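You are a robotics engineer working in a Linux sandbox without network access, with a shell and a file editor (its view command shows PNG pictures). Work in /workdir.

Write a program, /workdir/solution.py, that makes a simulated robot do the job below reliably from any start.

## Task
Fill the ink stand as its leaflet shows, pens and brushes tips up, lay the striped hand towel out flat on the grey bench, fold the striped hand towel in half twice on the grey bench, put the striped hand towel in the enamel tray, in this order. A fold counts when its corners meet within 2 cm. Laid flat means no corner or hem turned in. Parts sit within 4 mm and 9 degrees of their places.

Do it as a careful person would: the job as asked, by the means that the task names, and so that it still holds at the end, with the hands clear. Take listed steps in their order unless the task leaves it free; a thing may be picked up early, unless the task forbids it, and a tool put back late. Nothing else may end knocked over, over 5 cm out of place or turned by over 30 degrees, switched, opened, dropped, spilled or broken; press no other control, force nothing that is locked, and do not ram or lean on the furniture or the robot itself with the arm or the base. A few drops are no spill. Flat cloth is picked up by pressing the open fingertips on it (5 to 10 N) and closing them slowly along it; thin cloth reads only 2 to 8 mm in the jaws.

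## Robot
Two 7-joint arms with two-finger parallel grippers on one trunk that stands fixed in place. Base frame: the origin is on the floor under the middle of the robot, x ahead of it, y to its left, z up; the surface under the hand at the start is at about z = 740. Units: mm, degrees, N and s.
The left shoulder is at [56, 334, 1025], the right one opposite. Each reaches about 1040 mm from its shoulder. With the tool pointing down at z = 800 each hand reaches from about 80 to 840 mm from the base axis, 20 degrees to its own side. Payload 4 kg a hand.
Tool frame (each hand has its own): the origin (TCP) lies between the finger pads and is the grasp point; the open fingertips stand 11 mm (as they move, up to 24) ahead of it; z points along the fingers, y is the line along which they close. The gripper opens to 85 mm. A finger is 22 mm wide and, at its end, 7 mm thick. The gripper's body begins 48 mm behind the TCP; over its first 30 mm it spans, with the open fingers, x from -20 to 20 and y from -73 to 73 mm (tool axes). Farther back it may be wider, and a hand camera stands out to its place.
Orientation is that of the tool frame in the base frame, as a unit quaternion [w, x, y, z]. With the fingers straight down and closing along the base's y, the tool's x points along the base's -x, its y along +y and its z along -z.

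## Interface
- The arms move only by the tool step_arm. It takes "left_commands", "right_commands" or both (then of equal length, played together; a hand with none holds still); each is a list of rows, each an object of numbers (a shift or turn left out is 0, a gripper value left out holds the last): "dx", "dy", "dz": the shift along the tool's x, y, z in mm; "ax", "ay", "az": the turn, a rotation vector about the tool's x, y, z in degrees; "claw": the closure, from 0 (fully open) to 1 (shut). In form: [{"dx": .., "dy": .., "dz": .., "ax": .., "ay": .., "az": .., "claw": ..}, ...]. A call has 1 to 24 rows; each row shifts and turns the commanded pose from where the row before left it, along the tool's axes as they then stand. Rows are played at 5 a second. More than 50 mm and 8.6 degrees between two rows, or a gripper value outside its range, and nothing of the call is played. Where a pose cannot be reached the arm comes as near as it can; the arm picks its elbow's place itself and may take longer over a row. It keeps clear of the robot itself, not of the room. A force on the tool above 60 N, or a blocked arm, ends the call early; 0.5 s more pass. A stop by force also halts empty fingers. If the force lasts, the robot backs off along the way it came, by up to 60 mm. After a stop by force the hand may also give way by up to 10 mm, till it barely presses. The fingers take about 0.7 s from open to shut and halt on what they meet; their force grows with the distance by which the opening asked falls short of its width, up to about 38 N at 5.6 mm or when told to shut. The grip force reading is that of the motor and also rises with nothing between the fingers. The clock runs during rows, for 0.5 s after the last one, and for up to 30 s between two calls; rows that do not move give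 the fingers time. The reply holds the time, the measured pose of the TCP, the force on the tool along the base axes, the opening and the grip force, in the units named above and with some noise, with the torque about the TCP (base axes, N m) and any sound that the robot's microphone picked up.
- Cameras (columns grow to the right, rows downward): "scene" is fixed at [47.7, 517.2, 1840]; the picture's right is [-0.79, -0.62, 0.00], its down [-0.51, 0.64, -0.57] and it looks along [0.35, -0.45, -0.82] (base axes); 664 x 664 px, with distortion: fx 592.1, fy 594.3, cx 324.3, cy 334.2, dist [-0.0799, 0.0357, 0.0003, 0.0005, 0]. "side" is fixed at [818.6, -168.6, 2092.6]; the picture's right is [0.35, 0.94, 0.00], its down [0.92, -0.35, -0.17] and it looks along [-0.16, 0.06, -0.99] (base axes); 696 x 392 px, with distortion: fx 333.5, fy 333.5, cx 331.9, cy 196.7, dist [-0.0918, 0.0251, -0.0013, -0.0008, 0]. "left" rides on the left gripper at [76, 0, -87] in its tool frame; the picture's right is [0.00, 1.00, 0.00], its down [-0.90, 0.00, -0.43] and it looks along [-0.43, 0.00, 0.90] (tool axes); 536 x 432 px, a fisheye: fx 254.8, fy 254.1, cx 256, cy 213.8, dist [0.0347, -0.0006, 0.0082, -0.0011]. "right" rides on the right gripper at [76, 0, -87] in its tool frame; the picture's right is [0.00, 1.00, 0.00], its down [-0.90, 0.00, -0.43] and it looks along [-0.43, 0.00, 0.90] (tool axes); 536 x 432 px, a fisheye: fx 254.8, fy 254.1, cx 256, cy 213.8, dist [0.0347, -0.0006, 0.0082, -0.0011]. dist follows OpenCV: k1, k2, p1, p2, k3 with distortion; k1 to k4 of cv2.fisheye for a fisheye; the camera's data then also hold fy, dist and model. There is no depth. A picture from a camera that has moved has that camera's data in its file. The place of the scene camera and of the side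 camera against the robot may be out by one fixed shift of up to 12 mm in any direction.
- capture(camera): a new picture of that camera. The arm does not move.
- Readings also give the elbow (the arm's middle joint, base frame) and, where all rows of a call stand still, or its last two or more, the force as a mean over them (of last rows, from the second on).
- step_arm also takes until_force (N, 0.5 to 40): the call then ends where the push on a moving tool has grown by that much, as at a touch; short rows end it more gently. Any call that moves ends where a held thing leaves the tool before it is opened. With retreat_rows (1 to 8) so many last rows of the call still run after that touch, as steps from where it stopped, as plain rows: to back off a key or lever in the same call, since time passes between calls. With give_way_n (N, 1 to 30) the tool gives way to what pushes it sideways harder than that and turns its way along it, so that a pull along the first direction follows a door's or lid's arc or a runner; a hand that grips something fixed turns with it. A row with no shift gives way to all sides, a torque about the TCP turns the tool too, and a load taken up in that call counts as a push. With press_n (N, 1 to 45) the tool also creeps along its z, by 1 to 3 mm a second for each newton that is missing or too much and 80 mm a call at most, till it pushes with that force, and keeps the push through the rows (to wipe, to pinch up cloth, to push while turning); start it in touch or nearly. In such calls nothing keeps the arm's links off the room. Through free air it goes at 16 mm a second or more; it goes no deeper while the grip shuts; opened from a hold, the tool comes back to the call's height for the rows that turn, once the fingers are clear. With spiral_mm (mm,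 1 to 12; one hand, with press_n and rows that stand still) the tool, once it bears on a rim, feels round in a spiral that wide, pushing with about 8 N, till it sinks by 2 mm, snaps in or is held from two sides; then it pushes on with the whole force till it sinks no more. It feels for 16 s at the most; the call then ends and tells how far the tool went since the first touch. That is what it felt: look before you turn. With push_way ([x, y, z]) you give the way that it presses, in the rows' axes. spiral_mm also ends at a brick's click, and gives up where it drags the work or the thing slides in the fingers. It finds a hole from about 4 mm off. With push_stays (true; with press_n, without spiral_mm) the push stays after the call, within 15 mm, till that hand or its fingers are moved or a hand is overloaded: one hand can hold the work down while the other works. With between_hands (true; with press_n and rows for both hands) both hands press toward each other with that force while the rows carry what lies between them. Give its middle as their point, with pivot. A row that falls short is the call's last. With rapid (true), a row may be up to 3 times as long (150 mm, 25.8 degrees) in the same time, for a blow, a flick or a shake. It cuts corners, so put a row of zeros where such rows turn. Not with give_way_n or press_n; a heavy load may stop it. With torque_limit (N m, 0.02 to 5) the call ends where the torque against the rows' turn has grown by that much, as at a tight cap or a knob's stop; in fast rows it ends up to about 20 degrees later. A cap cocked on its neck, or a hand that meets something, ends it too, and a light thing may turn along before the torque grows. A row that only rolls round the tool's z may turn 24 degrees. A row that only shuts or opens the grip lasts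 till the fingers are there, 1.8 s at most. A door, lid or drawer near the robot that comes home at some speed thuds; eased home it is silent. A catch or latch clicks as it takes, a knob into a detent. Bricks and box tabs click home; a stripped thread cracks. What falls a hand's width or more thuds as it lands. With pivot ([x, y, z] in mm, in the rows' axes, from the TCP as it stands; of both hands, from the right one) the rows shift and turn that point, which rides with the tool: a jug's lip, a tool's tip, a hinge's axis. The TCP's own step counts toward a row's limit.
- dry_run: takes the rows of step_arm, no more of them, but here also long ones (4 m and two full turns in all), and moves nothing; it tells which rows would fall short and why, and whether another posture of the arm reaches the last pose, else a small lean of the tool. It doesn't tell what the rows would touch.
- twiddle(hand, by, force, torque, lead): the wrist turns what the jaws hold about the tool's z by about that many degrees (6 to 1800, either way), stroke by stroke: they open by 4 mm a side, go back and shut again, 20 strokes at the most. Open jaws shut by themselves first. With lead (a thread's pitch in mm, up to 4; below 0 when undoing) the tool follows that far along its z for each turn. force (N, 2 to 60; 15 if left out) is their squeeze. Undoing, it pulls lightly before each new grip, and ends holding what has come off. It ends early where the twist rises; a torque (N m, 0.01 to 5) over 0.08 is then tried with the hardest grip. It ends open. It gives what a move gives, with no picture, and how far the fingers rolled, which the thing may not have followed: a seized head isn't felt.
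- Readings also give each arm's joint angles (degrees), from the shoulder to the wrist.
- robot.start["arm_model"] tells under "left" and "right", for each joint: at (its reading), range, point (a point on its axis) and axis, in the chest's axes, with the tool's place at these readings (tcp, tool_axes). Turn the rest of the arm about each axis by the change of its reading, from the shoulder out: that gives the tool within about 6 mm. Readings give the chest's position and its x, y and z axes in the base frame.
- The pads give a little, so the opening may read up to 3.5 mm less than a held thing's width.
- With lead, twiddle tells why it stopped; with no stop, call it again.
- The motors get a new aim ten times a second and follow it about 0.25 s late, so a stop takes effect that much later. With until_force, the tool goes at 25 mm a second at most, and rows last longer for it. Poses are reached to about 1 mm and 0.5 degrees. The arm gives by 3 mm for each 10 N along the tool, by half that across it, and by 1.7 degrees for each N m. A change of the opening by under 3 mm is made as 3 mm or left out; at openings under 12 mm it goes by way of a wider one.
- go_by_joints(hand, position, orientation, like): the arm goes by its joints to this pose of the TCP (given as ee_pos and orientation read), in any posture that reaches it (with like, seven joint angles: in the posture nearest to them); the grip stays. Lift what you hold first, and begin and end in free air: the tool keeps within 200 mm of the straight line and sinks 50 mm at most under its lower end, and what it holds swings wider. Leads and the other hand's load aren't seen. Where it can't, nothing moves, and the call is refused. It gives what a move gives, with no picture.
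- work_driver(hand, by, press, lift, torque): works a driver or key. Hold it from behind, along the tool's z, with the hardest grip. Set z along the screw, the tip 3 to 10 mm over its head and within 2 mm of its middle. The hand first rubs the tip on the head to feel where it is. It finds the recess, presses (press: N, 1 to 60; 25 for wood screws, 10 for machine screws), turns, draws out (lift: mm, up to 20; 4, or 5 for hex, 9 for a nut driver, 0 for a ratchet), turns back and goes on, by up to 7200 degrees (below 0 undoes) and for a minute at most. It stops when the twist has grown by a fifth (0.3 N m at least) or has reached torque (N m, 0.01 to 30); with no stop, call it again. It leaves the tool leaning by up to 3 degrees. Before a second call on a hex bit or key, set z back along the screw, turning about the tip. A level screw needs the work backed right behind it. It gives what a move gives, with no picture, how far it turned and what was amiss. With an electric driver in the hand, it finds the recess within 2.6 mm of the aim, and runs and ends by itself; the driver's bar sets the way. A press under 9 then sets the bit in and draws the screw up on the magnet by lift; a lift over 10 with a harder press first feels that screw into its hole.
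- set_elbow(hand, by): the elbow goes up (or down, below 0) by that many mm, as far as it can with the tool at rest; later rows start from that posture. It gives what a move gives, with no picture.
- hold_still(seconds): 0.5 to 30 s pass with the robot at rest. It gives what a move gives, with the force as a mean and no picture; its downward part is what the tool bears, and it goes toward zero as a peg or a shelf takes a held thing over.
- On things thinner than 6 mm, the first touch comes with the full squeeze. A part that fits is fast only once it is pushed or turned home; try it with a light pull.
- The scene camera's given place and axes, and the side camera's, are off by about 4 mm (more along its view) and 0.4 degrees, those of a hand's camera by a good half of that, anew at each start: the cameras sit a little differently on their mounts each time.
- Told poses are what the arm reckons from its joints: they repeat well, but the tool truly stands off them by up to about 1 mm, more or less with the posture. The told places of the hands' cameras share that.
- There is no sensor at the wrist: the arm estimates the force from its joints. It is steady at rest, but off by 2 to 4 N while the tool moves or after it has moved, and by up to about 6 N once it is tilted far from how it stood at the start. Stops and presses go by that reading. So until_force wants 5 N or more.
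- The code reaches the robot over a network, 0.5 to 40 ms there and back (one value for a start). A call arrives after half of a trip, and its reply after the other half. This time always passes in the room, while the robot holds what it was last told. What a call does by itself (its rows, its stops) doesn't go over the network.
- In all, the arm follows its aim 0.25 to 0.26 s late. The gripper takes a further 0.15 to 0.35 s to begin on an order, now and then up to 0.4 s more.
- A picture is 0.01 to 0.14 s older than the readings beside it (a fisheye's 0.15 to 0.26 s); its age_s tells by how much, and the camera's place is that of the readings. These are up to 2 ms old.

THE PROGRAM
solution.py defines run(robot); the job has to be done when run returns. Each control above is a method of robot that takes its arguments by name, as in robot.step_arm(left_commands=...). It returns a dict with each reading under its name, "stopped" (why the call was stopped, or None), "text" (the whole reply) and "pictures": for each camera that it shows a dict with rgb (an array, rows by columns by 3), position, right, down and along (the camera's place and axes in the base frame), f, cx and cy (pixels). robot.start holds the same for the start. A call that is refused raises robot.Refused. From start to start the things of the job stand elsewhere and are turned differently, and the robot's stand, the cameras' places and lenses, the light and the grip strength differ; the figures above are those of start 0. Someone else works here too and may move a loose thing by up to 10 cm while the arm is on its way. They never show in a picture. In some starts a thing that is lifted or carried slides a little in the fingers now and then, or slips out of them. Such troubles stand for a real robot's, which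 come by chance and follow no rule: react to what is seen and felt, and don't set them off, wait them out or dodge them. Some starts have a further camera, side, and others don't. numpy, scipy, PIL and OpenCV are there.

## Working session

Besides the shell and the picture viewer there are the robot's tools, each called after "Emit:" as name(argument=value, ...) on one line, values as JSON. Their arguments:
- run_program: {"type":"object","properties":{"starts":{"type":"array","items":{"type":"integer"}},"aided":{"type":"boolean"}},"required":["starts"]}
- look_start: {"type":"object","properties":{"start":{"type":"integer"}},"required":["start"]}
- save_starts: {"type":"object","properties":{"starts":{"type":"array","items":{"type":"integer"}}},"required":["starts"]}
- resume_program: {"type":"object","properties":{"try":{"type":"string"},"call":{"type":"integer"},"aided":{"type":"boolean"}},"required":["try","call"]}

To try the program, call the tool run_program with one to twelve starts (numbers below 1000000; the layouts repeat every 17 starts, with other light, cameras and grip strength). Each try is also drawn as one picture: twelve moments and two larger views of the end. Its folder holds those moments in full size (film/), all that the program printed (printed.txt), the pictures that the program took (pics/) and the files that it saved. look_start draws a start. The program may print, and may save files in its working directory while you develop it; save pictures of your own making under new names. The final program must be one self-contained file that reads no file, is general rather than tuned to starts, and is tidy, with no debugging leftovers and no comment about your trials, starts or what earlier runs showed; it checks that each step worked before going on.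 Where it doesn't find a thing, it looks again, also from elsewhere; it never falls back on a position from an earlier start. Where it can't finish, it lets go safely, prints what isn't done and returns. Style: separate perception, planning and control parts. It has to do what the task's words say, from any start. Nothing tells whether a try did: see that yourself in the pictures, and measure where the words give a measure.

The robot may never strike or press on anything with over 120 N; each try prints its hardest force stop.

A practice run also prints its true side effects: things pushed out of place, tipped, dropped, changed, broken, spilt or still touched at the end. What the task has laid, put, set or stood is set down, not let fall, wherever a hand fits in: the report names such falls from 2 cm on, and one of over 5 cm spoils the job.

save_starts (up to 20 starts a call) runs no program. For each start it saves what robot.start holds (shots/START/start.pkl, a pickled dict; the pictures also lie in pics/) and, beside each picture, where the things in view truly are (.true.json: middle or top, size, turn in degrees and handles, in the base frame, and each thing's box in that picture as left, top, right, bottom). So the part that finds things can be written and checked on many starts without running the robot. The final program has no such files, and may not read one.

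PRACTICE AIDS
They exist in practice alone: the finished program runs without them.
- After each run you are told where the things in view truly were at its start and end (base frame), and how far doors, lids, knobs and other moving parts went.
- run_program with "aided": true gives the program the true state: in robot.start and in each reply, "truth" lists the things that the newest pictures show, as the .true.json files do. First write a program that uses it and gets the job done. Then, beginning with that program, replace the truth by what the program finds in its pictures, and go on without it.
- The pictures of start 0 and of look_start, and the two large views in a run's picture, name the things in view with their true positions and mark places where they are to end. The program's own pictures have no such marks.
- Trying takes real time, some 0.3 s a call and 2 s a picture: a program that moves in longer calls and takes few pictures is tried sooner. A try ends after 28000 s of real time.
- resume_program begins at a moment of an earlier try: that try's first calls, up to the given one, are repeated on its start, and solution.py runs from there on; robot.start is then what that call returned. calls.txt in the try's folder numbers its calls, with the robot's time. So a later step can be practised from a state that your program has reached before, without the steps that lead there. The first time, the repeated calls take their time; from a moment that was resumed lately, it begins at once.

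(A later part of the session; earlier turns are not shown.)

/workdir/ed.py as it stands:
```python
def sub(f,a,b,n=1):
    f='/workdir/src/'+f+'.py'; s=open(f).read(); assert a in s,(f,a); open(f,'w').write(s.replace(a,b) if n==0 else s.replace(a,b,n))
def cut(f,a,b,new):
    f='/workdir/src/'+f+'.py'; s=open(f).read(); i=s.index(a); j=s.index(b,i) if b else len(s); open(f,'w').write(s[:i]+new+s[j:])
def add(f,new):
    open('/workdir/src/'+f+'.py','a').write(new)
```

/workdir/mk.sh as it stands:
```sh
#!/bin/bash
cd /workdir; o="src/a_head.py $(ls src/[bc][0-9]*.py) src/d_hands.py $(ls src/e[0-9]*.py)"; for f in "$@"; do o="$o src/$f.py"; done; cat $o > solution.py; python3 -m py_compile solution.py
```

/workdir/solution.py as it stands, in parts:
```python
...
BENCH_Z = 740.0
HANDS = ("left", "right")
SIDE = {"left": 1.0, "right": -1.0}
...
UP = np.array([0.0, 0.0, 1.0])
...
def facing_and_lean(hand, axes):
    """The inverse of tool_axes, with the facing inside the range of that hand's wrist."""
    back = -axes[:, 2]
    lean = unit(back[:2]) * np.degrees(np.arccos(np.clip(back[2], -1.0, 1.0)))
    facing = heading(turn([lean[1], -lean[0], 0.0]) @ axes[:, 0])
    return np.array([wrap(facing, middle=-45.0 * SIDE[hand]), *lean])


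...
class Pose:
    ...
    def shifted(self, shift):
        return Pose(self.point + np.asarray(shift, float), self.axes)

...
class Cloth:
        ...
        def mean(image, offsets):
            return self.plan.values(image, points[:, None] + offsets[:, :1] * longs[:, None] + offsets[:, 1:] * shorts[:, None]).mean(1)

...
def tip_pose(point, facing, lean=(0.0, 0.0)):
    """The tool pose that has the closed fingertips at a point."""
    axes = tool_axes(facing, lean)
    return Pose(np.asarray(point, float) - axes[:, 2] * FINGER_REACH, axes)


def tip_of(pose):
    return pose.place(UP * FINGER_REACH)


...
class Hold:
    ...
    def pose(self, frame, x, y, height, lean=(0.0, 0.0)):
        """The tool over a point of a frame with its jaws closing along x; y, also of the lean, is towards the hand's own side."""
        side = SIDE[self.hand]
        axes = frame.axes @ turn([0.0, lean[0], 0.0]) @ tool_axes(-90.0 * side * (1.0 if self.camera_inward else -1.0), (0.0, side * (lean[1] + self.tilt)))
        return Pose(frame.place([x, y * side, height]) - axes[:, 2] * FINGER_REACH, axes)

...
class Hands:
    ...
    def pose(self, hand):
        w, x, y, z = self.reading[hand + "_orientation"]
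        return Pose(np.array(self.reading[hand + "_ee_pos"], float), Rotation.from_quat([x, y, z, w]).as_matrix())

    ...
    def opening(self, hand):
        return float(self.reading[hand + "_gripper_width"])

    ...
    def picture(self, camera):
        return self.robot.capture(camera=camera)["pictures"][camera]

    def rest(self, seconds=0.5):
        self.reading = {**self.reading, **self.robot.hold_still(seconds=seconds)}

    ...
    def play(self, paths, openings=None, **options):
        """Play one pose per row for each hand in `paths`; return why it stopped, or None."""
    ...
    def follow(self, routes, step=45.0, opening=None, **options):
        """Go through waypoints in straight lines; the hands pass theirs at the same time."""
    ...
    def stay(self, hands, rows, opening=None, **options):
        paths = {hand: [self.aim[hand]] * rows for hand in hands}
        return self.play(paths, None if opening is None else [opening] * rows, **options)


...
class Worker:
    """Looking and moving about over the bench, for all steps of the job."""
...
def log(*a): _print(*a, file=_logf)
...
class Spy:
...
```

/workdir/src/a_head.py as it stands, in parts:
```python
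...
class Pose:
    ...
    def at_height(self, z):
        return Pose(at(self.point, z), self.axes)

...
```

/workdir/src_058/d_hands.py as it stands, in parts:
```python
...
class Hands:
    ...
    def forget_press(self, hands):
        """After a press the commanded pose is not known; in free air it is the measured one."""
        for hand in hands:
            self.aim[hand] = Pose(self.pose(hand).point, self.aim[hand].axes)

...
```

View /workdir/v/m.png

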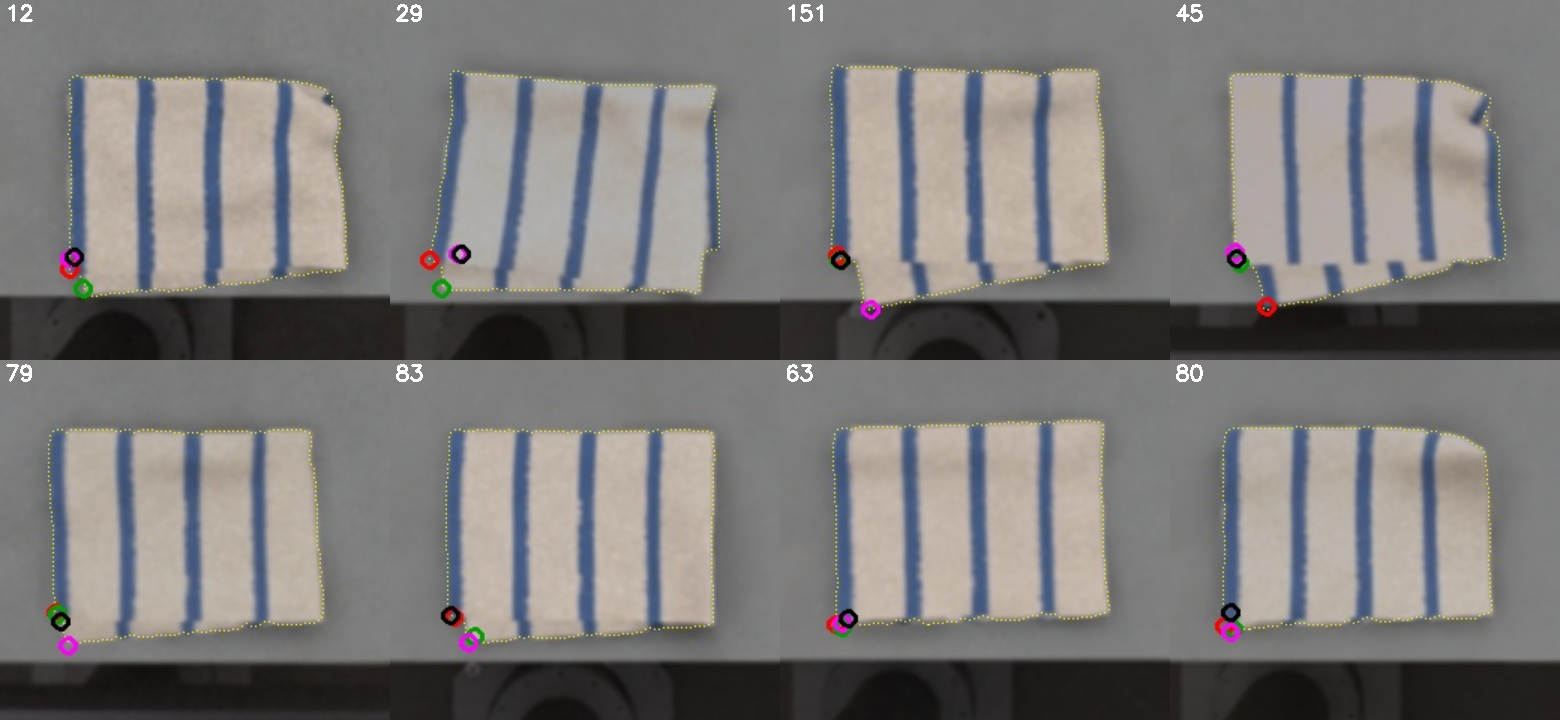

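```bash
cd /workdir; for s in 12 15 29 63 80 83 100; do echo "-- $s"; grep -a -B9 '^\* T . E' runs/060_start$s/log.txt | grep -a 'press_n\|^\* T' | cut -c1-135; done; head -5 runs/062_start151/calls.txt; sed -n 90,96p runs/062_start151/calls.txt | cut -c1-300
```

```text
-- 12
  #169 t372 L 4 [ 276.9 -181.1  755.9] w78.0 g7 F [ 1.7  0.6 14.4] {'press_n': 15.0} 
  #169 t372 R 4 [ 433.7 -178.7  755.3] w77.2 g6 F [ 0.3 -2.3 15.3] {'press_n': 15.0} 
  #170 t428 L 12 [ 277.9 -182.7  731.8] w74.8 g10 F [ 1.6  0.3 14.6] {'press_n': 15.0} 
  #170 t428 R 12 [ 431.1 -178.2  737.6] w72.0 g12 F [ 0.6 -1.9 15. ] {'press_n': 15.0} 
* T 6 E t429 out -3 len 217 235 up top 60 low 52 w 65.6/57.2
-- 15
  #137 t272 L 4 [342.3 -54.7 756. ] w77.2 g2 F [-1.7  1.2  7.1] {'press_n': 15.0} 
  #137 t272 R 4 [497.8 -53.8 755.8] w77.2 g2 F [-2.1  0.6  8.7] {'press_n': 15.0} 
  #138 t280 L 12 [343.8 -56.2 766.1] w11.2 g20 F [ 0.2  0.7 13.3] {'press_n': 15.0} 
  #138 t280 R 12 [499.7 -53.2 766.3] w10.5 g19 F [-2.7 -1.2 14.9] {'press_n': 15.0} 
* T 3 E t280 out -2 len 225 230 up top 49 low 49 w 11.2/10.5
-- 29
  #140 t306 L 4 [ 292.6 -165.2  756.3] w76.8 g4 F [-0.5  3.4 11.3] {'press_n': 15.0} 
  #140 t306 R 4 [ 447.1 -162.3  755.2] w78.4 g6 F [ 0.4  0.9 15.6] {'press_n': 15.0} 
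  #141 t323 L 12 [ 294.3 -167.1  766.2] w4.8 g40 F [ 1.4  0.6 13.9] {'press_n': 15.0} 
  #141 t323 R 12 [ 449.6 -161.3  766.3] w11.2 g35 F [ 0.1  0.7 13.5] {'press_n': 15.0} 
* T 3 E t323 out 2 len 239 244 up top 66 low 59 w 4.8/9.3
-- 63
  #153 t324 L 4 [ 290.5 -228.7  756.7] w76.9 g3 F [0.3 2.2 7.3] {'press_n': 15.0} 
  #153 t324 R 4 [ 446.6 -226.3  755. ] w77.7 g4 F [-1.4  0.4 12.3] {'press_n': 15.0} 
  #154 t335 L 12 [ 292.3 -229.8  766.9] w6.7 g6 F [ 1.5  1.6 15.3] {'press_n': 15.0} 
  #154 t335 R 12 [ 447.9 -226.5  769.1] w7.6 g31 F [-2.4 -1.4 15.1] {'press_n': 15.0} 
* T 4 E t336 out -3 len 221 230 up top 41 low 29 w 2.3/3.6
-- 80
  #116 t234 L 4 [ 287.6 -214.2  756.8] w76.5 g1 F [-0.7  0.5  5.3] {'press_n': 15.0} 
  #116 t234 R 4 [ 452.3 -213.7  755.3] w78.5 g7 F [-1.7 -2.2 15.8] {'press_n': 15.0} 
  #117 t254 L 12 [ 289.5 -217.4  766.4] w6.0 g10 F [-0.4  1.9 15.1] {'press_n': 15.0} 
  #117 t254 R 12 [ 455.3 -213.8  766.6] w8.8 g12 F [-1.5 -0.4 16.3] {'press_n': 15.0} 
* T 1 E t255 out -20 len 253 257 up top 80 low 73 w 3.5/6.8
  #183 t384 L 4 [299.1 -94.5 756.2] w77.2 g5 F [-1.5  1.4 13.8] {'press_n': 15.0} 
  #183 t384 R 4 [455.9 -93.9 755.8] w77.5 g3 F [ 0.8 -1.3 10. ] {'press_n': 15.0} 
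  #184 t392 L 12 [300.2 -96.4 766.7] w10.8 g32 F [-0.1 -0.9 14.8] {'press_n': 15.0} 
  #184 t392 R 12 [458.  -90.9 766.4] w6.5 g4 F [ 1.6  2.1 13.6] {'press_n': 15.0} 
* T 8 E t392 out -6 len 221 240 up top 46 low 45 w 4.5/4.0
-- 83
  #157 t317 L 4 [341.7   8.9 755.5] w78.0 g3 F [ 0.3 -1.7  9.9] {'press_n': 15.0} 
  #157 t317 R 4 [496.6  10.8 756.5] w76.0 g1 F [1.2 1.5 6.1] {'press_n': 15.0} 
  #158 t319 L 12 [343.7   6.6 761.4] w56.9 g0 F [ 0.7 -0.6  5. ] {'press_n': 15.0} in row 3 (right hand): the held thing left the tool;
  #158 t319 R 12 [498.6  11.9 760.7] w64.7 g0 F [ 0.4  3.9 -0.7] {'press_n': 15.0} in row 3 (right hand): the held thing left the tool;
  #159 t329 L 9 [345.2   5.3 766.1] w6.6 g12 F [-0.3 -0.3 16.7] {'press_n': 15.0} 
  #159 t329 R 9 [501.7  13.  766.3] w8.2 g11 F [ 1.   0.7 14. ] {'press_n': 15.0} 
* T 5 E t329 out -4 len 204 207 STOP | up top 28 low 37 w 5.1/7.0
-- 100
  #127 t267 L 4 [319.7  24.3 754.1] w79.2 g7 F [-0.3  2.8 15.8] {'press_n': 15.0} 
  #127 t267 R 4 [490.8  27.8 755.6] w78.8 g5 F [-1.9  0.3 12.4] {'press_n': 15.0} 
  #128 t278 L 12 [321.7  24.6 765.5] w2.9 g26 F [ 0.5  2.5 14.8] {'press_n': 15.0} 
  #128 t278 R 12 [493.7  27.1 766.5] w6.0 g5 F [-0.9 -1.3 14.7] {'press_n': 15.0} 
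* T 2 E t278 out -32 len 229 250 up top 44 low 37 w 2.4/5.5
1 5.4 s step_arm
2 6.2 s step_arm
3 14.4 s go_by_joints
4 15.2 s step_arm
5 16.2 s hold_still
90 194.4 s go_by_joints
91 195.9 s step_arm
92 199.4 s step_arm
93 201.3 s step_arm
94 209.5 s step_arm
95 210.2 s step_arm
96 215.5 s step_arm
```

```bash
cd /workdir; for s in 12 29 151 45 79 83 63 80 97; do echo "-- $s"; grep -a -A14 'fold plan \[0.0, 7' runs/062_start$s/log.txt | grep -a ' L [0-9]* .*\(press_n\|until\)' | head -3| cut -c1-100; done
```

```text
-- 12
  #110 t227 L 2 [ 272.1 -154.6  769.4] w78.0 g0 F [ 1.9  0.5 -1.2] {'until_force': 10.0} 
  #111 t229 L 7 [ 272.1 -155.5  755.4] w79.2 g5 F [-0.4  1.8  9.9] {'press_n': 9.0} 
  #112 t239 L 12 [ 274.2 -155.7  766.7] w6.0 g7 F [2. 2. 9.] {'press_n': 9.0} 
-- 29
  #110 t240 L 2 [ 284.  -139.8  769.1] w78.7 g0 F [ 0.2  0.5 -0.4] {'until_force': 10.0} 
  #111 t242 L 7 [ 284.9 -141.1  756.8] w74.2 g10 F [-1.   4.9 15.5] {'press_n': 9.0} 
  #112 t251 L 12 [ 286.1 -142.   766.5] w6.4 g8 F [ 2.  -0.6  8.2] {'press_n': 9.0} 
-- 151
  #92 t199 L 2 [335.8 -31.8 768.7] w78.9 g0 F [-1.3  0.5  1.7] {'until_force': 10.0} 
  #93 t201 L 7 [335.8 -32.4 755.9] w79.1 g1 F [-0.6  0.8  4.5] {'press_n': 9.0} 
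  #94 t210 L 12 [337.6 -32.2 766.5] w4.8 g5 F [0.1 0.8 8.7] {'press_n': 9.0} 
-- 45
  #169 t372 L 2 [ 234.4 -103.5  768.7] w77.9 g0 F [ 0.5  0.1 -0.8] {'until_force': 10.0} 
  #170 t373 L 7 [ 234.1 -104.4  754.7] w80.2 g4 F [-0.3  1.7 10. ] {'press_n': 9.0} 
  #171 t383 L 12 [ 235.1 -105.8  766.1] w5.3 g5 F [0.7 0.1 9. ] {'press_n': 9.0} 
-- 79
  #105 t218 L 2 [237.9 -96.5 768.8] w78.1 g0 F [ 0.3 -0.6  0.7] {'until_force': 10.0} 
  #106 t220 L 7 [237.2 -97.3 755.9] w78.7 g3 F [-1.1  0.8  9.2] {'press_n': 9.0} 
  #107 t230 L 12 [238.  -98.2 766.7] w5.8 g6 F [1.  0.4 8. ] {'press_n': 9.0} 
-- 83
  #126 t262 L 2 [335.5 -36.7 769.2] w78.8 g0 F [ 1.4 -0.7  0.8] {'until_force': 10.0} 
  #127 t264 L 7 [336.5 -38.3 757.8] w72.9 g6 F [ 0.5  0.6 12.6] {'press_n': 9.0} 
  #128 t273 L 12 [336.8 -39.1 766.9] w5.1 g5 F [ 0.7 -0.6  9. ] {'press_n': 9.0} 
-- 63
  #107 t228 L 2 [ 289.5 -143.4  769.5] w78.3 g0 F [ 0.5 -1.7  1.2] {'until_force': 10.0} 
  #108 t229 L 7 [ 289.9 -144.5  755.7] w79.6 g3 F [-0.9  0.3  9.8] {'press_n': 9.0} 
  #109 t240 L 12 [ 290.5 -145.2  766.7] w6.7 g7 F [0.9 1.  8.8] {'press_n': 9.0} 
-- 80
  #93 t201 L 2 [ 288.5 -139.9  768.9] w78.8 g0 F [-1.5  0.4 -0.2] {'until_force': 10.0} 
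  #94 t203 L 7 [ 288.9 -141.6  755.5] w80.0 g3 F [-1.3  2.9  9.1] {'press_n': 9.0} 
  #95 t213 L 12 [ 290.2 -141.7  766.9] w6.0 g5 F [ 0.6 -1.2  8.9] {'press_n': 9.0} 
-- 97
  #110 t235 L 2 [ 279.4 -144.2  768.5] w78.8 g0 F [0.7 0.8 0.5] {'until_force': 10.0} 
  #111 t238 L 7 [ 279.6 -145.5  756.1] w78.4 g4 F [0.  1.3 9.3] {'press_n': 9.0} 
  #112 t248 L 12 [ 281.5 -146.   766.8] w5.6 g8 F [ 2.4 -0.4  8.9] {'press_n': 9.0} 
```

```bash
cd /workdir; grep -a -A8 'fold plan \[0.0, 7' runs/062_start151/log.txt | cut -c1-150; cat > src/y9.py <<'E'

def corners(): return np.array(SPY.T['striped hand towel']['own_corners'], float)
def run(robot):
    global SPY
    SPY=robot=Spy(robot); W=robot.worker=Worker(robot); H=W.hands
    v={**dict(tilt=0.,press=9.,op=78.,step=6.1,level=0,dy=0.,split=0),**V}; log('* V',v)
    H.rest(); H.picture('left'); c0=corners()
    def say(w):
        r=H.reading; c=corners()
        log('*',w,*['%s lean %s F %.1f Tx %.2f w %.1f'%(h[0],np.round(facing_and_lean(h,H.pose(h).axes)[1:],2).tolist(),r[h+'_wrist_force'][2],r[h+'_wrist_torque'][0],H.opening(h)) for h in HANDS],'dy',((c-c0)[:,1]*-np.sign(c0[:,1]-c0[:,1].mean())).astype(int))
    log('* y',c0[:,1]); say('above')
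    tools={}
    for h in HANDS:
        f=facing_and_lean(h,H.pose(h).axes); lean=np.round(f[1:]/7.)*7.+[0,v['tilt']*-SIDE[h]]
        tip=tip_of(H.pose(h)); tools[h]=tip_pose((tip[0],tip[1]+v['dy'],BENCH_Z+5.),f[0],lean)
    H.follow({h:[t.shifted(UP*20)] for h,t in tools.items()},opening=v['op']); 
    H.follow({h:[t] for h,t in tools.items()},until_force=10.); say('down')
    H.stay(HANDS,7,press_n=v['press']); say('pressed')
    ops=[*np.linspace(v['op'],14.,int((v['op']-14)/v['step'])+2)[1:],0.]
    for part in np.array_split(ops,v['split'] or 1):
        s=H.play({h:[H.aim[h]]*len(part) for h in HANDS},list(part),press_n=v['press']); say('closed %s'%(s or ''))
    H.follow({h:[H.aim[h].shifted(UP*12)] for h in HANDS}); say('up')
    H.follow({h:[H.aim[h].shifted(UP*50)] for h in HANDS}); say('hi')
E
cat > tv.sh <<'E'
#!/bin/bash
cd /workdir; ./mk.sh z_log y9; echo "V=dict($1)" >> solution.py
E
chmod +x tv.sh; ./tv.sh ""
```

```text
* #87 t185 fold plan [0.0, 7.0] 40.0 [418.7 -39.2] 0.0 23.2 meet [255 257   6   8 263 249] diag 14 x [26 26 19 20] | open 0.52 top 7 z [1 1 1 3]
  #88 t187 R 6 [494.2 -34.8 844.6] w78.4 g0 F [-0.9  1.7 -0.4]  
* strain left 2.10 -5.43 [ 47.34  33.23  -7.54 100.6    5.68  46.55 -56.33]
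  #89 t191 go_by_joints left [ -2.3  20.7 -19.   96.3   5.1  63.8  -7.6] [ -2.5  20.9 -19.4  96.1   5.5  64.   -8. ] None
  #90 t194 go_by_joints left [ 47.3  33.2  -7.5 100.6   5.7  46.5 -56.3] [ 47.2  33.4  -8.1 100.4   6.5  46.8 -57.1] None
  #91 t196 L 1 [336.5 -31.3 844.5] w78.9 g0 F [0.3 0.8 2.7]  
  #92 t199 L 2 [335.8 -31.8 768.7] w78.9 g0 F [-1.3  0.5  1.7] {'until_force': 10.0} 
  #92 t199 R 2 [493.1 -35.3 769.2] w78.0 g0 F [-1.   1.7  0.2] {'until_force': 10.0} 
  #93 t201 L 7 [335.8 -32.4 755.9] w79.1 g1 F [-0.6  0.8  4.5] {'press_n': 9.0} 
```

Emit:
resume_program(try="062_start151", call=91, aided=true)

```text
start 151: the program ran to its end; ended at 215 s after 8 calls; force stops 0; side effects: studio towel is still touched; picture: runs/063_start151/film.png
truly, at the start (base frame, mm): ink stand middle [677.0, -92.0, 753.0], turned -103.0 degrees; black ink bottle middle [648.0, 216.0, 776.0], turned -166.0 degrees; red ink bottle middle [654.0, 301.0, 776.0], turned 132.0 degrees; blue ink bottle middle [670.0, 128.0, 767.0], turned 129.0 degrees; rinsing pot middle [595.0, 82.0, 766.0], turned 118.0 degrees; green dip pen middle [452.0, 270.0, 764.0], turned -1.0 degrees; orange dip pen middle [366.0, 270.0, 764.0], turned -1.0 degrees; purple ink brush middle [495.0, 269.0, 764.0], turned -1.0 degrees; yellow ink brush middle [409.0, 270.0, 764.0], turned -1.0 degrees; striped hand towel middle [549.0, -81.0, 761.0], its own corners [[499.0, -171.0, 743.0], [492.0, -28.0, 741.0], [521.0, -72.0, 787.0], [620.0, -167.0, 778.0]], 26% lying open; grey bench top [686.0, -66.0, 740.0], turned -90.0 degrees; towel tray top [484.0, -349.0, 744.0], turned -89.0 degrees; pen board middle [498.0, 269.0, 749.0], turned -91.0 degrees; enamel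 tray middle [484.0, -349.0, 752.0], turned -89.0 degrees
truly, at the end (base frame, mm): ink stand middle [677.0, -92.0, 753.0], turned -103.0 degrees; black ink bottle middle [648.0, 216.0, 776.0], turned -166.0 degrees; red ink bottle middle [654.0, 301.0, 776.0], turned 132.0 degrees; blue ink bottle middle [670.0, 128.0, 767.0], turned 129.0 degrees; rinsing pot middle [609.0, 80.0, 766.0], turned 118.0 degrees; green dip pen middle [452.0, 270.0, 764.0], turned -1.0 degrees; orange dip pen middle [366.0, 270.0, 764.0], turned -1.0 degrees; purple ink brush middle [495.0, 269.0, 764.0], turned -1.0 degrees; yellow ink brush middle [409.0, 270.0, 764.0], turned -1.0 degrees; striped hand towel middle [409.0, -36.0, 770.0], its own corners [[320.0, 28.0, 743.0], [322.0, 28.0, 741.0], [335.0, -119.0, 741.0], [324.0, -90.0, 741.0]], 29% lying open; grey bench top [686.0, -66.0, 740.0], turned -90.0 degrees; towel tray top [484.0, -349.0, 744.0], turned -89.0 degrees; pen board middle [498.0, 269.0, 749.0], turned -91.0 degrees; enamel tray middle [484.0, -349.0, 752.0], turned -89.0 degrees; ink stand leaflet middle [911.0, -45.0, 873.0], turned -101.0 degrees
```

```bash
cd /workdir; grep -a '^\*' $(ls -dt runs/*/ | head -1)log.txt | cut -c1-170
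```

```text
* V {'tilt': 0.0, 'press': 9.0, 'op': 78.0, 'step': 6.1, 'level': 0, 'dy': 0.0, 'split': 0}
* y [  97.   91. -166. -158.]
* above l lean [0.23, 0.23] F 2.7 Tx -0.13 w 78.9 r lean [7.0, 0.27] F -0.6 Tx -0.33 w 78.0 dy [0 0 0 0]
* down l lean [0.23, 0.23] F 1.3 Tx -0.14 w 78.9 r lean [7.0, 0.27] F 0.5 Tx -0.20 w 78.0 dy [0 0 0 0]
* pressed l lean [-0.23, 0.12] F 11.2 Tx 0.15 w 71.3 r lean [6.77, 0.15] F 8.5 Tx -0.11 w 79.6 dy [5 5 4 4]
* closed  l lean [-0.34, 0.23] F 8.4 Tx 0.09 w 5.3 r lean [6.65, -0.07] F 9.0 Tx -0.43 w 5.3 dy [34 26 14 34]
* up l lean [-0.23, 0.23] F -0.7 Tx 0.00 w 4.8 r lean [7.23, 0.26] F -1.0 Tx -0.30 w 3.7 dy [34 27 11 32]
* hi l lean [-0.34, 0.23] F 0.1 Tx 0.08 w 4.8 r lean [7.0, 0.15] F -0.8 Tx -0.26 w 3.7 dy [69 63 47 68]
```

```bash
cd /workdir; cat > lv.sh <<'E'
#!/bin/bash
for d in $(ls -dt /workdir/runs/*/ | head -$1 | tac); do grep -a '^\*' ${d}log.txt | grep -av '^\* y\|above\|down' | sed -e 's/ r lean.* dy/ dy/' -e "s/[{}']//g" | cut -c3-110; done
E
chmod +x lv.sh; ./tv.sh "tilt=1."
```

```text
(no output)
```

Emit:
resume_program(try="062_start151", call=91, aided=true)

```text
start 151: the program ran to its end; ended at 213 s after 8 calls; force stops 0; side effects: studio towel is still touched; picture: runs/064_start151/film.png
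truly, at the start (base frame, mm): ink stand middle [677.0, -92.0, 753.0], turned -103.0 degrees; black ink bottle middle [648.0, 216.0, 776.0], turned -166.0 degrees; red ink bottle middle [654.0, 301.0, 776.0], turned 132.0 degrees; blue ink bottle middle [670.0, 128.0, 767.0], turned 129.0 degrees; rinsing pot middle [595.0, 82.0, 766.0], turned 118.0 degrees; green dip pen middle [452.0, 270.0, 764.0], turned -1.0 degrees; orange dip pen middle [366.0, 270.0, 764.0], turned -1.0 degrees; purple ink brush middle [495.0, 269.0, 764.0], turned -1.0 degrees; yellow ink brush middle [409.0, 270.0, 764.0], turned -1.0 degrees; striped hand towel middle [549.0, -81.0, 761.0], its own corners [[499.0, -171.0, 743.0], [492.0, -28.0, 741.0], [521.0, -72.0, 787.0], [620.0, -167.0, 778.0]], 26% lying open; grey bench top [686.0, -66.0, 740.0], turned -90.0 degrees; towel tray top [484.0, -349.0, 744.0], turned -89.0 degrees; pen board middle [498.0, 269.0, 749.0], turned -91.0 degrees; enamel tray middle [484.0, -349.0, 752.0], turned -89.0 degrees
truly, at the end (base frame, mm): ink stand middle [677.0, -92.0, 753.0], turned -103.0 degrees; black ink bottle middle [648.0, 216.0, 776.0], turned -166.0 degrees; red ink bottle middle [654.0, 301.0, 776.0], turned 132.0 degrees; blue ink bottle middle [670.0, 128.0, 767.0], turned 129.0 degrees; rinsing pot middle [609.0, 80.0, 766.0], turned 118.0 degrees; green dip pen middle [452.0, 270.0, 764.0], turned -1.0 degrees; orange dip pen middle [366.0, 270.0, 764.0], turned -1.0 degrees; purple ink brush middle [495.0, 269.0, 764.0], turned -1.0 degrees; yellow ink brush middle [409.0, 270.0, 764.0], turned -1.0 degrees; striped hand towel middle [407.0, -33.0, 770.0], its own corners [[322.0, 33.0, 742.0], [322.0, 30.0, 741.0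], [325.0, -109.0, 741.0], [323.0, -96.0, 742.0]], 28% lying open; grey bench top [686.0, -66.0, 740.0], turned -90.0 degrees; towel tray top [484.0, -349.0, 744.0], turned -89.0 degrees; pen board middle [498.0, 269.0, 749.0], turned -91.0 degrees; enamel tray middle [484.0, -349.0, 752.0], turned -89.0 degrees; ink stand leaflet middle [911.0, -45.0, 873.0], turned -101.0 degrees
```

```bash
cd /workdir; ./tv.sh "tilt=-1."
```

```text
(no output)
```

Emit:
resume_program(try="062_start151", call=91, aided=true)

```text
start 151: the program ran to its end; ended at 214 s after 8 calls; force stops 0; side effects: studio towel is still touched; picture: runs/065_start151/film.png
truly, at the start (base frame, mm): ink stand middle [677.0, -92.0, 753.0], turned -103.0 degrees; black ink bottle middle [648.0, 216.0, 776.0], turned -166.0 degrees; red ink bottle middle [654.0, 301.0, 776.0], turned 132.0 degrees; blue ink bottle middle [670.0, 128.0, 767.0], turned 129.0 degrees; rinsing pot middle [595.0, 82.0, 766.0], turned 118.0 degrees; green dip pen middle [452.0, 270.0, 764.0], turned -1.0 degrees; orange dip pen middle [366.0, 270.0, 764.0], turned -1.0 degrees; purple ink brush middle [495.0, 269.0, 764.0], turned -1.0 degrees; yellow ink brush middle [409.0, 270.0, 764.0], turned -1.0 degrees; striped hand towel middle [549.0, -81.0, 761.0], its own corners [[499.0, -171.0, 743.0], [492.0, -28.0, 741.0], [521.0, -72.0, 787.0], [620.0, -167.0, 778.0]], 26% lying open; grey bench top [686.0, -66.0, 740.0], turned -90.0 degrees; towel tray top [484.0, -349.0, 744.0], turned -89.0 degrees; pen board middle [498.0, 269.0, 749.0], turned -91.0 degrees; enamel tray middle [484.0, -349.0, 752.0], turned -89.0 degrees
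truly, at the end (base frame, mm): ink stand middle [677.0, -92.0, 753.0], turned -103.0 degrees; black ink bottle middle [648.0, 216.0, 776.0], turned -166.0 degrees; red ink bottle middle [654.0, 301.0, 776.0], turned 132.0 degrees; blue ink bottle middle [670.0, 128.0, 767.0], turned 129.0 degrees; rinsing pot middle [609.0, 80.0, 766.0], turned 118.0 degrees; green dip pen middle [452.0, 270.0, 764.0], turned -1.0 degrees; orange dip pen middle [366.0, 270.0, 764.0], turned -1.0 degrees; purple ink brush middle [495.0, 269.0, 764.0], turned -1.0 degrees; yellow ink brush middle [409.0, 270.0, 764.0], turned -1.0 degrees; striped hand towel middle [408.0, -34.0, 770.0], its own corners [[320.0, 32.0, 741.0], [320.0, 27.0, 741.0], [331.0, -115.0, 741.0], [324.0, -89.0, 741.0]], 29% lying open; grey bench top [686.0, -66.0, 740.0], turned -90.0 degrees; towel tray top [484.0, -349.0, 744.0], turned -89.0 degrees; pen board middle [498.0, 269.0, 749.0], turned -91.0 degrees; enamel tray middle [484.0, -349.0, 752.0], turned -89.0 degrees; ink stand leaflet middle [911.0, -45.0, 873.0], turned -101.0 degrees
```

```bash
cd /workdir; ./tv.sh "press=14.,op=70."
```

```text
(no output)
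```

Emit:
resume_program(try="062_start151", call=91, aided=true)

```text
start 151: the program ran to its end; ended at 214 s after 8 calls; force stops 0; side effects: studio towel is still touched; picture: runs/066_start151/film.png
truly, at the start (base frame, mm): ink stand middle [677.0, -92.0, 753.0], turned -103.0 degrees; black ink bottle middle [648.0, 216.0, 776.0], turned -166.0 degrees; red ink bottle middle [654.0, 301.0, 776.0], turned 132.0 degrees; blue ink bottle middle [670.0, 128.0, 767.0], turned 129.0 degrees; rinsing pot middle [595.0, 82.0, 766.0], turned 118.0 degrees; green dip pen middle [452.0, 270.0, 764.0], turned -1.0 degrees; orange dip pen middle [366.0, 270.0, 764.0], turned -1.0 degrees; purple ink brush middle [495.0, 269.0, 764.0], turned -1.0 degrees; yellow ink brush middle [409.0, 270.0, 764.0], turned -1.0 degrees; striped hand towel middle [549.0, -81.0, 761.0], its own corners [[499.0, -171.0, 743.0], [492.0, -28.0, 741.0], [521.0, -72.0, 787.0], [620.0, -167.0, 778.0]], 26% lying open; grey bench top [686.0, -66.0, 740.0], turned -90.0 degrees; towel tray top [484.0, -349.0, 744.0], turned -89.0 degrees; pen board middle [498.0, 269.0, 749.0], turned -91.0 degrees; enamel tray middle [484.0, -349.0, 752.0], turned -89.0 degrees
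truly, at the end (base frame, mm): ink stand middle [677.0, -92.0, 753.0], turned -103.0 degrees; black ink bottle middle [648.0, 216.0, 776.0], turned -166.0 degrees; red ink bottle middle [654.0, 301.0, 776.0], turned 132.0 degrees; blue ink bottle middle [670.0, 128.0, 767.0], turned 129.0 degrees; rinsing pot middle [609.0, 80.0, 766.0], turned 118.0 degrees; green dip pen middle [452.0, 270.0, 764.0], turned -1.0 degrees; orange dip pen middle [366.0, 270.0, 764.0], turned -1.0 degrees; purple ink brush middle [495.0, 269.0, 764.0], turned -1.0 degrees; yellow ink brush middle [409.0, 270.0, 764.0], turned -1.0 degrees; striped hand towel middle [409.0, -38.0, 767.0], its own corners [[321.0, 33.0, 742.0], [322.0, 32.0, 741.0], [334.0, -129.0, 741.0], [323.0, -98.0, 742.0]], 31% lying open; grey bench top [686.0, -66.0, 740.0], turned -90.0 degrees; towel tray top [484.0, -349.0, 744.0], turned -89.0 degrees; pen board middle [498.0, 269.0, 749.0], turned -91.0 degrees; enamel tray middle [484.0, -349.0, 752.0], turned -89.0 degrees; ink stand leaflet middle [911.0, -45.0, 873.0], turned -101.0 degrees
```

```bash
cd /workdir; ./lv.sh 3
```

```text
V tilt: 1.0, press: 9.0, op: 78.0, step: 6.1, level: 0, dy: 0.0, split: 0
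pressed l lean [-0.01, -0.57] F 4.9 Tx -0.19 w 79.6 dy [0 0 0 1]
closed  l lean [-0.12, -0.69] F 8.4 Tx -0.05 w 5.3 dy [36 31 29 32]
up l lean [0.11, -0.92] F -0.5 Tx 0.09 w 5.3 dy [34 29 27 32]
hi l lean [0.11, -0.92] F 0.4 Tx 0.14 w 5.3 dy [64 61 57 62]
V tilt: -1.0, press: 9.0, op: 78.0, step: 6.1, level: 0, dy: 0.0, split: 0
pressed l lean [-0.22, 0.57] F 7.9 Tx 0.10 w 79.1 dy [0 0 0 1]
closed  l lean [-0.1, 1.26] F 8.8 Tx -0.03 w 4.8 dy [36 34 16 32]
up l lean [0.13, 1.14] F 0.3 Tx -0.02 w 4.8 dy [33 30 15 32]
hi l lean [0.24, 1.14] F -0.2 Tx -0.05 w 4.8 dy [65 64 51 69]
V tilt: 0.0, press: 14.0, op: 70.0, step: 6.1, level: 0, dy: 0.0, split: 0
pressed l lean [-0.11, 0.12] F 13.6 Tx 0.11 w 72.0 dy [1 0 0 0]
closed  l lean [-0.23, 0.23] F 15.9 Tx 0.25 w 3.9 dy [32 26 12 34]
up l lean [0.0, 0.11] F 0.5 Tx 0.07 w 3.7 dy [32 26 11 33]
hi l lean [0.12, 0.11] F -0.2 Tx -0.04 w 3.7 dy [64 59 37 60]
```

```bash
cd /workdir; python3 - <<'E'
from ed import *
sub('y9','split=0)','split=0,side=0,pre=0)')
cut('y9',"    H.follow({h:[t.shifted(UP*20)]","    H.follow({h:[H.aim[h].shifted(UP*12)] for h in HANDS}); say('up')",'''    def gather(op,last,names=HANDS):
        H.follow({h:[t.shifted(UP*20)] for h,t in tools.items()},opening=op)
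        H.follow({h:[tools[h]] for h in names},until_force=10.); H.stay(names,7,press_n=v['press']); say('pressed'); s0=dict(H.aim)
        ops=[*np.linspace(op,max(last,14.),int((op-max(last,14.))/v['step'])+2)[1:],*[0.]*(last==0)]
        for part in np.array_split(ops,v['split'] or 1):
            s=H.play({h:[s0[h].shifted([0,v['side']*(op-w)/2,0]).at_height(H.aim[h].point[2]) for w in part] for h in names},list(part),press_n=v['press']); say('closed %s'%(s or ''))
    if v['pre']: gather(v['pre'],v['pre']-20.); H.follow({h:[t.shifted(UP*15)] for h,t in tools.items()}); H.forget_press(HANDS)
    gather(v['op'],0)
''')
sub('y9',"    H.follow({h:[H.aim[h].shifted(UP*50)] for h in HANDS}); say('hi')\n",'')
E
./tv.sh "side=-1,op=70."
```

```text
(no output)
```

Emit:
resume_program(try="062_start151", call=91, aided=true)

```text
start 151: the program ran to its end; ended at 206 s after 7 calls; force stops 0; side effects: studio towel is still touched; picture: runs/067_start151/film.png
truly, at the start (base frame, mm): ink stand middle [677.0, -92.0, 753.0], turned -103.0 degrees; black ink bottle middle [648.0, 216.0, 776.0], turned -166.0 degrees; red ink bottle middle [654.0, 301.0, 776.0], turned 132.0 degrees; blue ink bottle middle [670.0, 128.0, 767.0], turned 129.0 degrees; rinsing pot middle [595.0, 82.0, 766.0], turned 118.0 degrees; green dip pen middle [452.0, 270.0, 764.0], turned -1.0 degrees; orange dip pen middle [366.0, 270.0, 764.0], turned -1.0 degrees; purple ink brush middle [495.0, 269.0, 764.0], turned -1.0 degrees; yellow ink brush middle [409.0, 270.0, 764.0], turned -1.0 degrees; striped hand towel middle [549.0, -81.0, 761.0], its own corners [[499.0, -171.0, 743.0], [492.0, -28.0, 741.0], [521.0, -72.0, 787.0], [620.0, -167.0, 778.0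]], 26% lying open; grey bench top [686.0, -66.0, 740.0], turned -90.0 degrees; towel tray top [484.0, -349.0, 744.0], turned -89.0 degrees; pen board middle [498.0, 269.0, 749.0], turned -91.0 degrees; enamel tray middle [484.0, -349.0, 752.0], turned -89.0 degrees
truly, at the end (base frame, mm): ink stand middle [677.0, -92.0, 753.0], turned -103.0 degrees; black ink bottle middle [648.0, 216.0, 776.0], turned -166.0 degrees; red ink bottle middle [654.0, 301.0, 776.0], turned 132.0 degrees; blue ink bottle middle [670.0, 128.0, 767.0], turned 129.0 degrees; rinsing pot middle [609.0, 80.0, 766.0], turned 118.0 degrees; green dip pen middle [452.0, 270.0, 764.0], turned -1.0 degrees; orange dip pen middle [366.0, 270.0, 764.0], turned -1.0 degrees; purple ink brush middle [495.0, 269.0, 764.0], turned -1.0 degrees; yellow ink brush middle [409.0, 270.0, 764.0], turned -1.0 degrees; striped hand towel middle [406.0, -71.0, 747.0], its own corners [[323.0, 29.0, 742.0], [324.0, 28.0, 741.0], [316.0, -167.0, 741.0], [315.0, -153.0, 742.0]], 39% lying open; grey bench top [686.0, -66.0, 740.0], turned -90.0 degrees; towel tray top [484.0, -349.0, 744.0], turned -89.0 degrees; enamel tray middle [484.0, -349.0, 752.0], turned -89.0 degrees; pen board middle [498.0, 269.0, 749.0], turned -91.0 degrees; ink stand leaflet middle [911.0, -45.0, 873.0], turned -101.0 degrees
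```

```bash
cd /workdir; ./tv.sh "split=6,tilt=2.3"
```

```text
(no output)
```

Emit:
resume_program(try="062_start151", call=91, aided=true)

```text
start 151: the program ran to its end; ended at 217 s after 12 calls; force stops 0; side effects: studio towel is still touched; picture: runs/068_start151/film.png
truly, at the start (base frame, mm): ink stand middle [677.0, -92.0, 753.0], turned -103.0 degrees; black ink bottle middle [648.0, 216.0, 776.0], turned -166.0 degrees; red ink bottle middle [654.0, 301.0, 776.0], turned 132.0 degrees; blue ink bottle middle [670.0, 128.0, 767.0], turned 129.0 degrees; rinsing pot middle [595.0, 82.0, 766.0], turned 118.0 degrees; green dip pen middle [452.0, 270.0, 764.0], turned -1.0 degrees; orange dip pen middle [366.0, 270.0, 764.0], turned -1.0 degrees; purple ink brush middle [495.0, 269.0, 764.0], turned -1.0 degrees; yellow ink brush middle [409.0, 270.0, 764.0], turned -1.0 degrees; striped hand towel middle [549.0, -81.0, 761.0], its own corners [[499.0, -171.0, 743.0], [492.0, -28.0, 741.0], [521.0, -72.0, 787.0], [620.0, -167.0, 778.0]], 26% lying open; grey bench top [686.0, -66.0, 740.0], turned -90.0 degrees; towel tray top [484.0, -349.0, 744.0], turned -89.0 degrees; pen board middle [498.0, 269.0, 749.0], turned -91.0 degrees; enamel tray middle [484.0, -349.0, 752.0], turned -89.0 degrees
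truly, at the end (base frame, mm): ink stand middle [677.0, -92.0, 753.0], turned -103.0 degrees; black ink bottle middle [648.0, 216.0, 776.0], turned -166.0 degrees; red ink bottle middle [654.0, 301.0, 776.0], turned 132.0 degrees; blue ink bottle middle [670.0, 128.0, 767.0], turned 129.0 degrees; rinsing pot middle [609.0, 80.0, 766.0], turned 118.0 degrees; green dip pen middle [452.0, 270.0, 764.0], turned -1.0 degrees; orange dip pen middle [366.0, 270.0, 764.0], turned -1.0 degrees; purple ink brush middle [495.0, 269.0, 764.0], turned -1.0 degrees; yellow ink brush middle [409.0, 270.0, 764.0], turned -1.0 degrees; striped hand towel middle [402.0, -38.0, 745.0], its own corners [[324.0, 65.0, 742.0], [324.0, 64.0, 741.0], [306.0, -133.0, 741.0], [308.0, -120.0, 743.0]], 41% lying open; grey bench top [686.0, -66.0, 740.0], turned -90.0 degrees; towel tray top [484.0, -349.0, 744.0], turned -89.0 degrees; pen board middle [498.0, 269.0, 749.0], turned -91.0 degrees; enamel tray middle [484.0, -349.0, 752.0], turned -89.0 degrees; ink stand leaflet middle [911.0, -45.0, 873.0], turned -101.0 degrees
```

```bash
cd /workdir; ./lv.sh 2
```

```text
V tilt: 0.0, press: 9.0, op: 70.0, step: 6.1, level: 0, dy: 0.0, split: 0, side: -1, pre: 0
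pressed l lean [-0.11, 0.46] F 8.8 Tx 0.35 w 72.0 dy [3 3 0 1]
closed  l lean [-0.34, 0.12] F 10.1 Tx -0.17 w 4.8 dy [68 63  3  4]
up l lean [-0.0, 0.0] F -0.4 Tx 0.04 w 4.4 dy [68 63 -1  5]
V tilt: 2.3, press: 9.0, op: 78.0, step: 6.1, level: 0, dy: 0.0, split: 6, side: 0, pre: 0
pressed l lean [-0.13, -1.37] F 7.0 Tx -0.52 w 79.1 dy [1 0 0 1]
closed  l lean [-0.36, -1.83] F 9.8 Tx 0.25 w 68.3 dy [ 7  6 12 13]
closed  l lean [-0.14, -2.29] F 10.6 Tx 0.08 w 56.8 dy [13 12 19 19]
closed stopped in row 2 (right hand): the held thing left the tool; the commanded pose is now the measured o
closed  l lean [-0.14, -2.06] F 9.1 Tx -0.06 w 31.3 dy [23 21 26 26]
closed  l lean [-0.25, -1.95] F 8.6 Tx 0.17 w 19.6 dy [25 21 30 31]
closed  l lean [-0.37, -2.52] F 10.5 Tx 0.35 w 4.4 dy [31 26 38 39]
up l lean [-0.14, -2.63] F -0.1 Tx 0.18 w 3.9 dy [32 27 33 38]
```

```bash
cd /workdir && ls src && wc -l src/*.py && cat mk.sh tv.sh lv.sh tw.sh
```

```text
a_head.py
b1_view.py
b2_things.py
b3_scene.py
b4_towel.py
c0_arm.py
c1_plan.py
c2_towel.py
cam.py
d_hands.py
e1_work.py
e2_stand.py
e3_towel.py
e4_job.py
kin.py
old
x1.py
x10.py
x2.py
x3.py
x4.py
x5.py
x6.py
x7.py
x8.py
x9.py
y1.py
y2.py
y3.py
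y4.py
y5.py
y6.py
y7.py
y8.py
y9.py
z_log.py
   102 src/a_head.py
   202 src/b1_view.py
   435 src/b2_things.py
   113 src/b3_scene.py
   265 src/b4_towel.py
   128 src/c0_arm.py
   313 src/c1_plan.py
   284 src/c2_towel.py
    20 src/cam.py
   106 src/d_hands.py
   125 src/e1_work.py
   281 src/e2_stand.py
   426 src/e3_towel.py
    27 src/e4_job.py
    15 src/kin.py
    36 src/x1.py
    25 src/x10.py
    21 src/x2.py
    30 src/x3.py
    24 src/x4.py
    23 src/x5.py
    25 src/x6.py
    25 src/x7.py
    35 src/x8.py
    27 src/x9.py
    29 src/y1.py
     9 src/y2.py
     6 src/y3.py
    14 src/y4.py
    27 src/y5.py
    10 src/y6.py
    50 src/y7.py
    52 src/y8.py
    24 src/y9.py
   100 src/z_log.py
  3434 total
#!/bin/bash
cd /workdir; o="src/a_head.py $(ls src/[bc][0-9]*.py) src/d_hands.py $(ls src/e[0-9]*.py)"; for f in "$@"; do o="$o src/$f.py"; done; cat $o > solution.py; python3 -m py_compile solution.py
#!/bin/bash
cd /workdir; ./mk.sh z_log y9; echo "V=dict($1)" >> solution.py
#!/bin/bash
for d in $(ls -dt /workdir/runs/*/ | head -$1 | tac); do grep -a '^\*' ${d}log.txt | grep -av '^\* y\|above\|down' | sed -e 's/ r lean.* dy/ dy/' -e "s/[{}']//g" | cut -c3-110; done
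#!/bin/bash
# compact towel summary
grep -a '^\* #\|^\* [A-Z]\|^\* again' runs/$1/log.txt | grep -av 'shaken\|open None' | sed -e 's/^\* //' -e 's/ | open \([0-9.]*\) top \([0-9]*\)/ o\1 T\2/' -e 's/inspect \(.\)[a-z]* area [0-9.]*/in\1/' -e "s/[{}'()]//g" -e 's/, None//g' -e 's/  */ /g' -e 's/\[ /[/g' -e 's/FALSE/X/g' -e 's/ [CS]0\.4[0-9] h[0-9]* f[0-9]* [cX][0-9:]*//g' -e 's/\(took.*\) o[0-9.]* T.*/\1/' -e 's/\(stretched [0-9]*\).*/\1/' -e 's/\(trail .\)[a-z]* area [0-9.]*/\1/' -e 's/\(trail.*\) o[0-9.]* T.*/\1/' -e 's/\(open \[.*\) o[0-9.]* T.*/\1/' -e 's/\(fold plan.*\) meet.*/\1/' | cut -c1-${W:-170}
```

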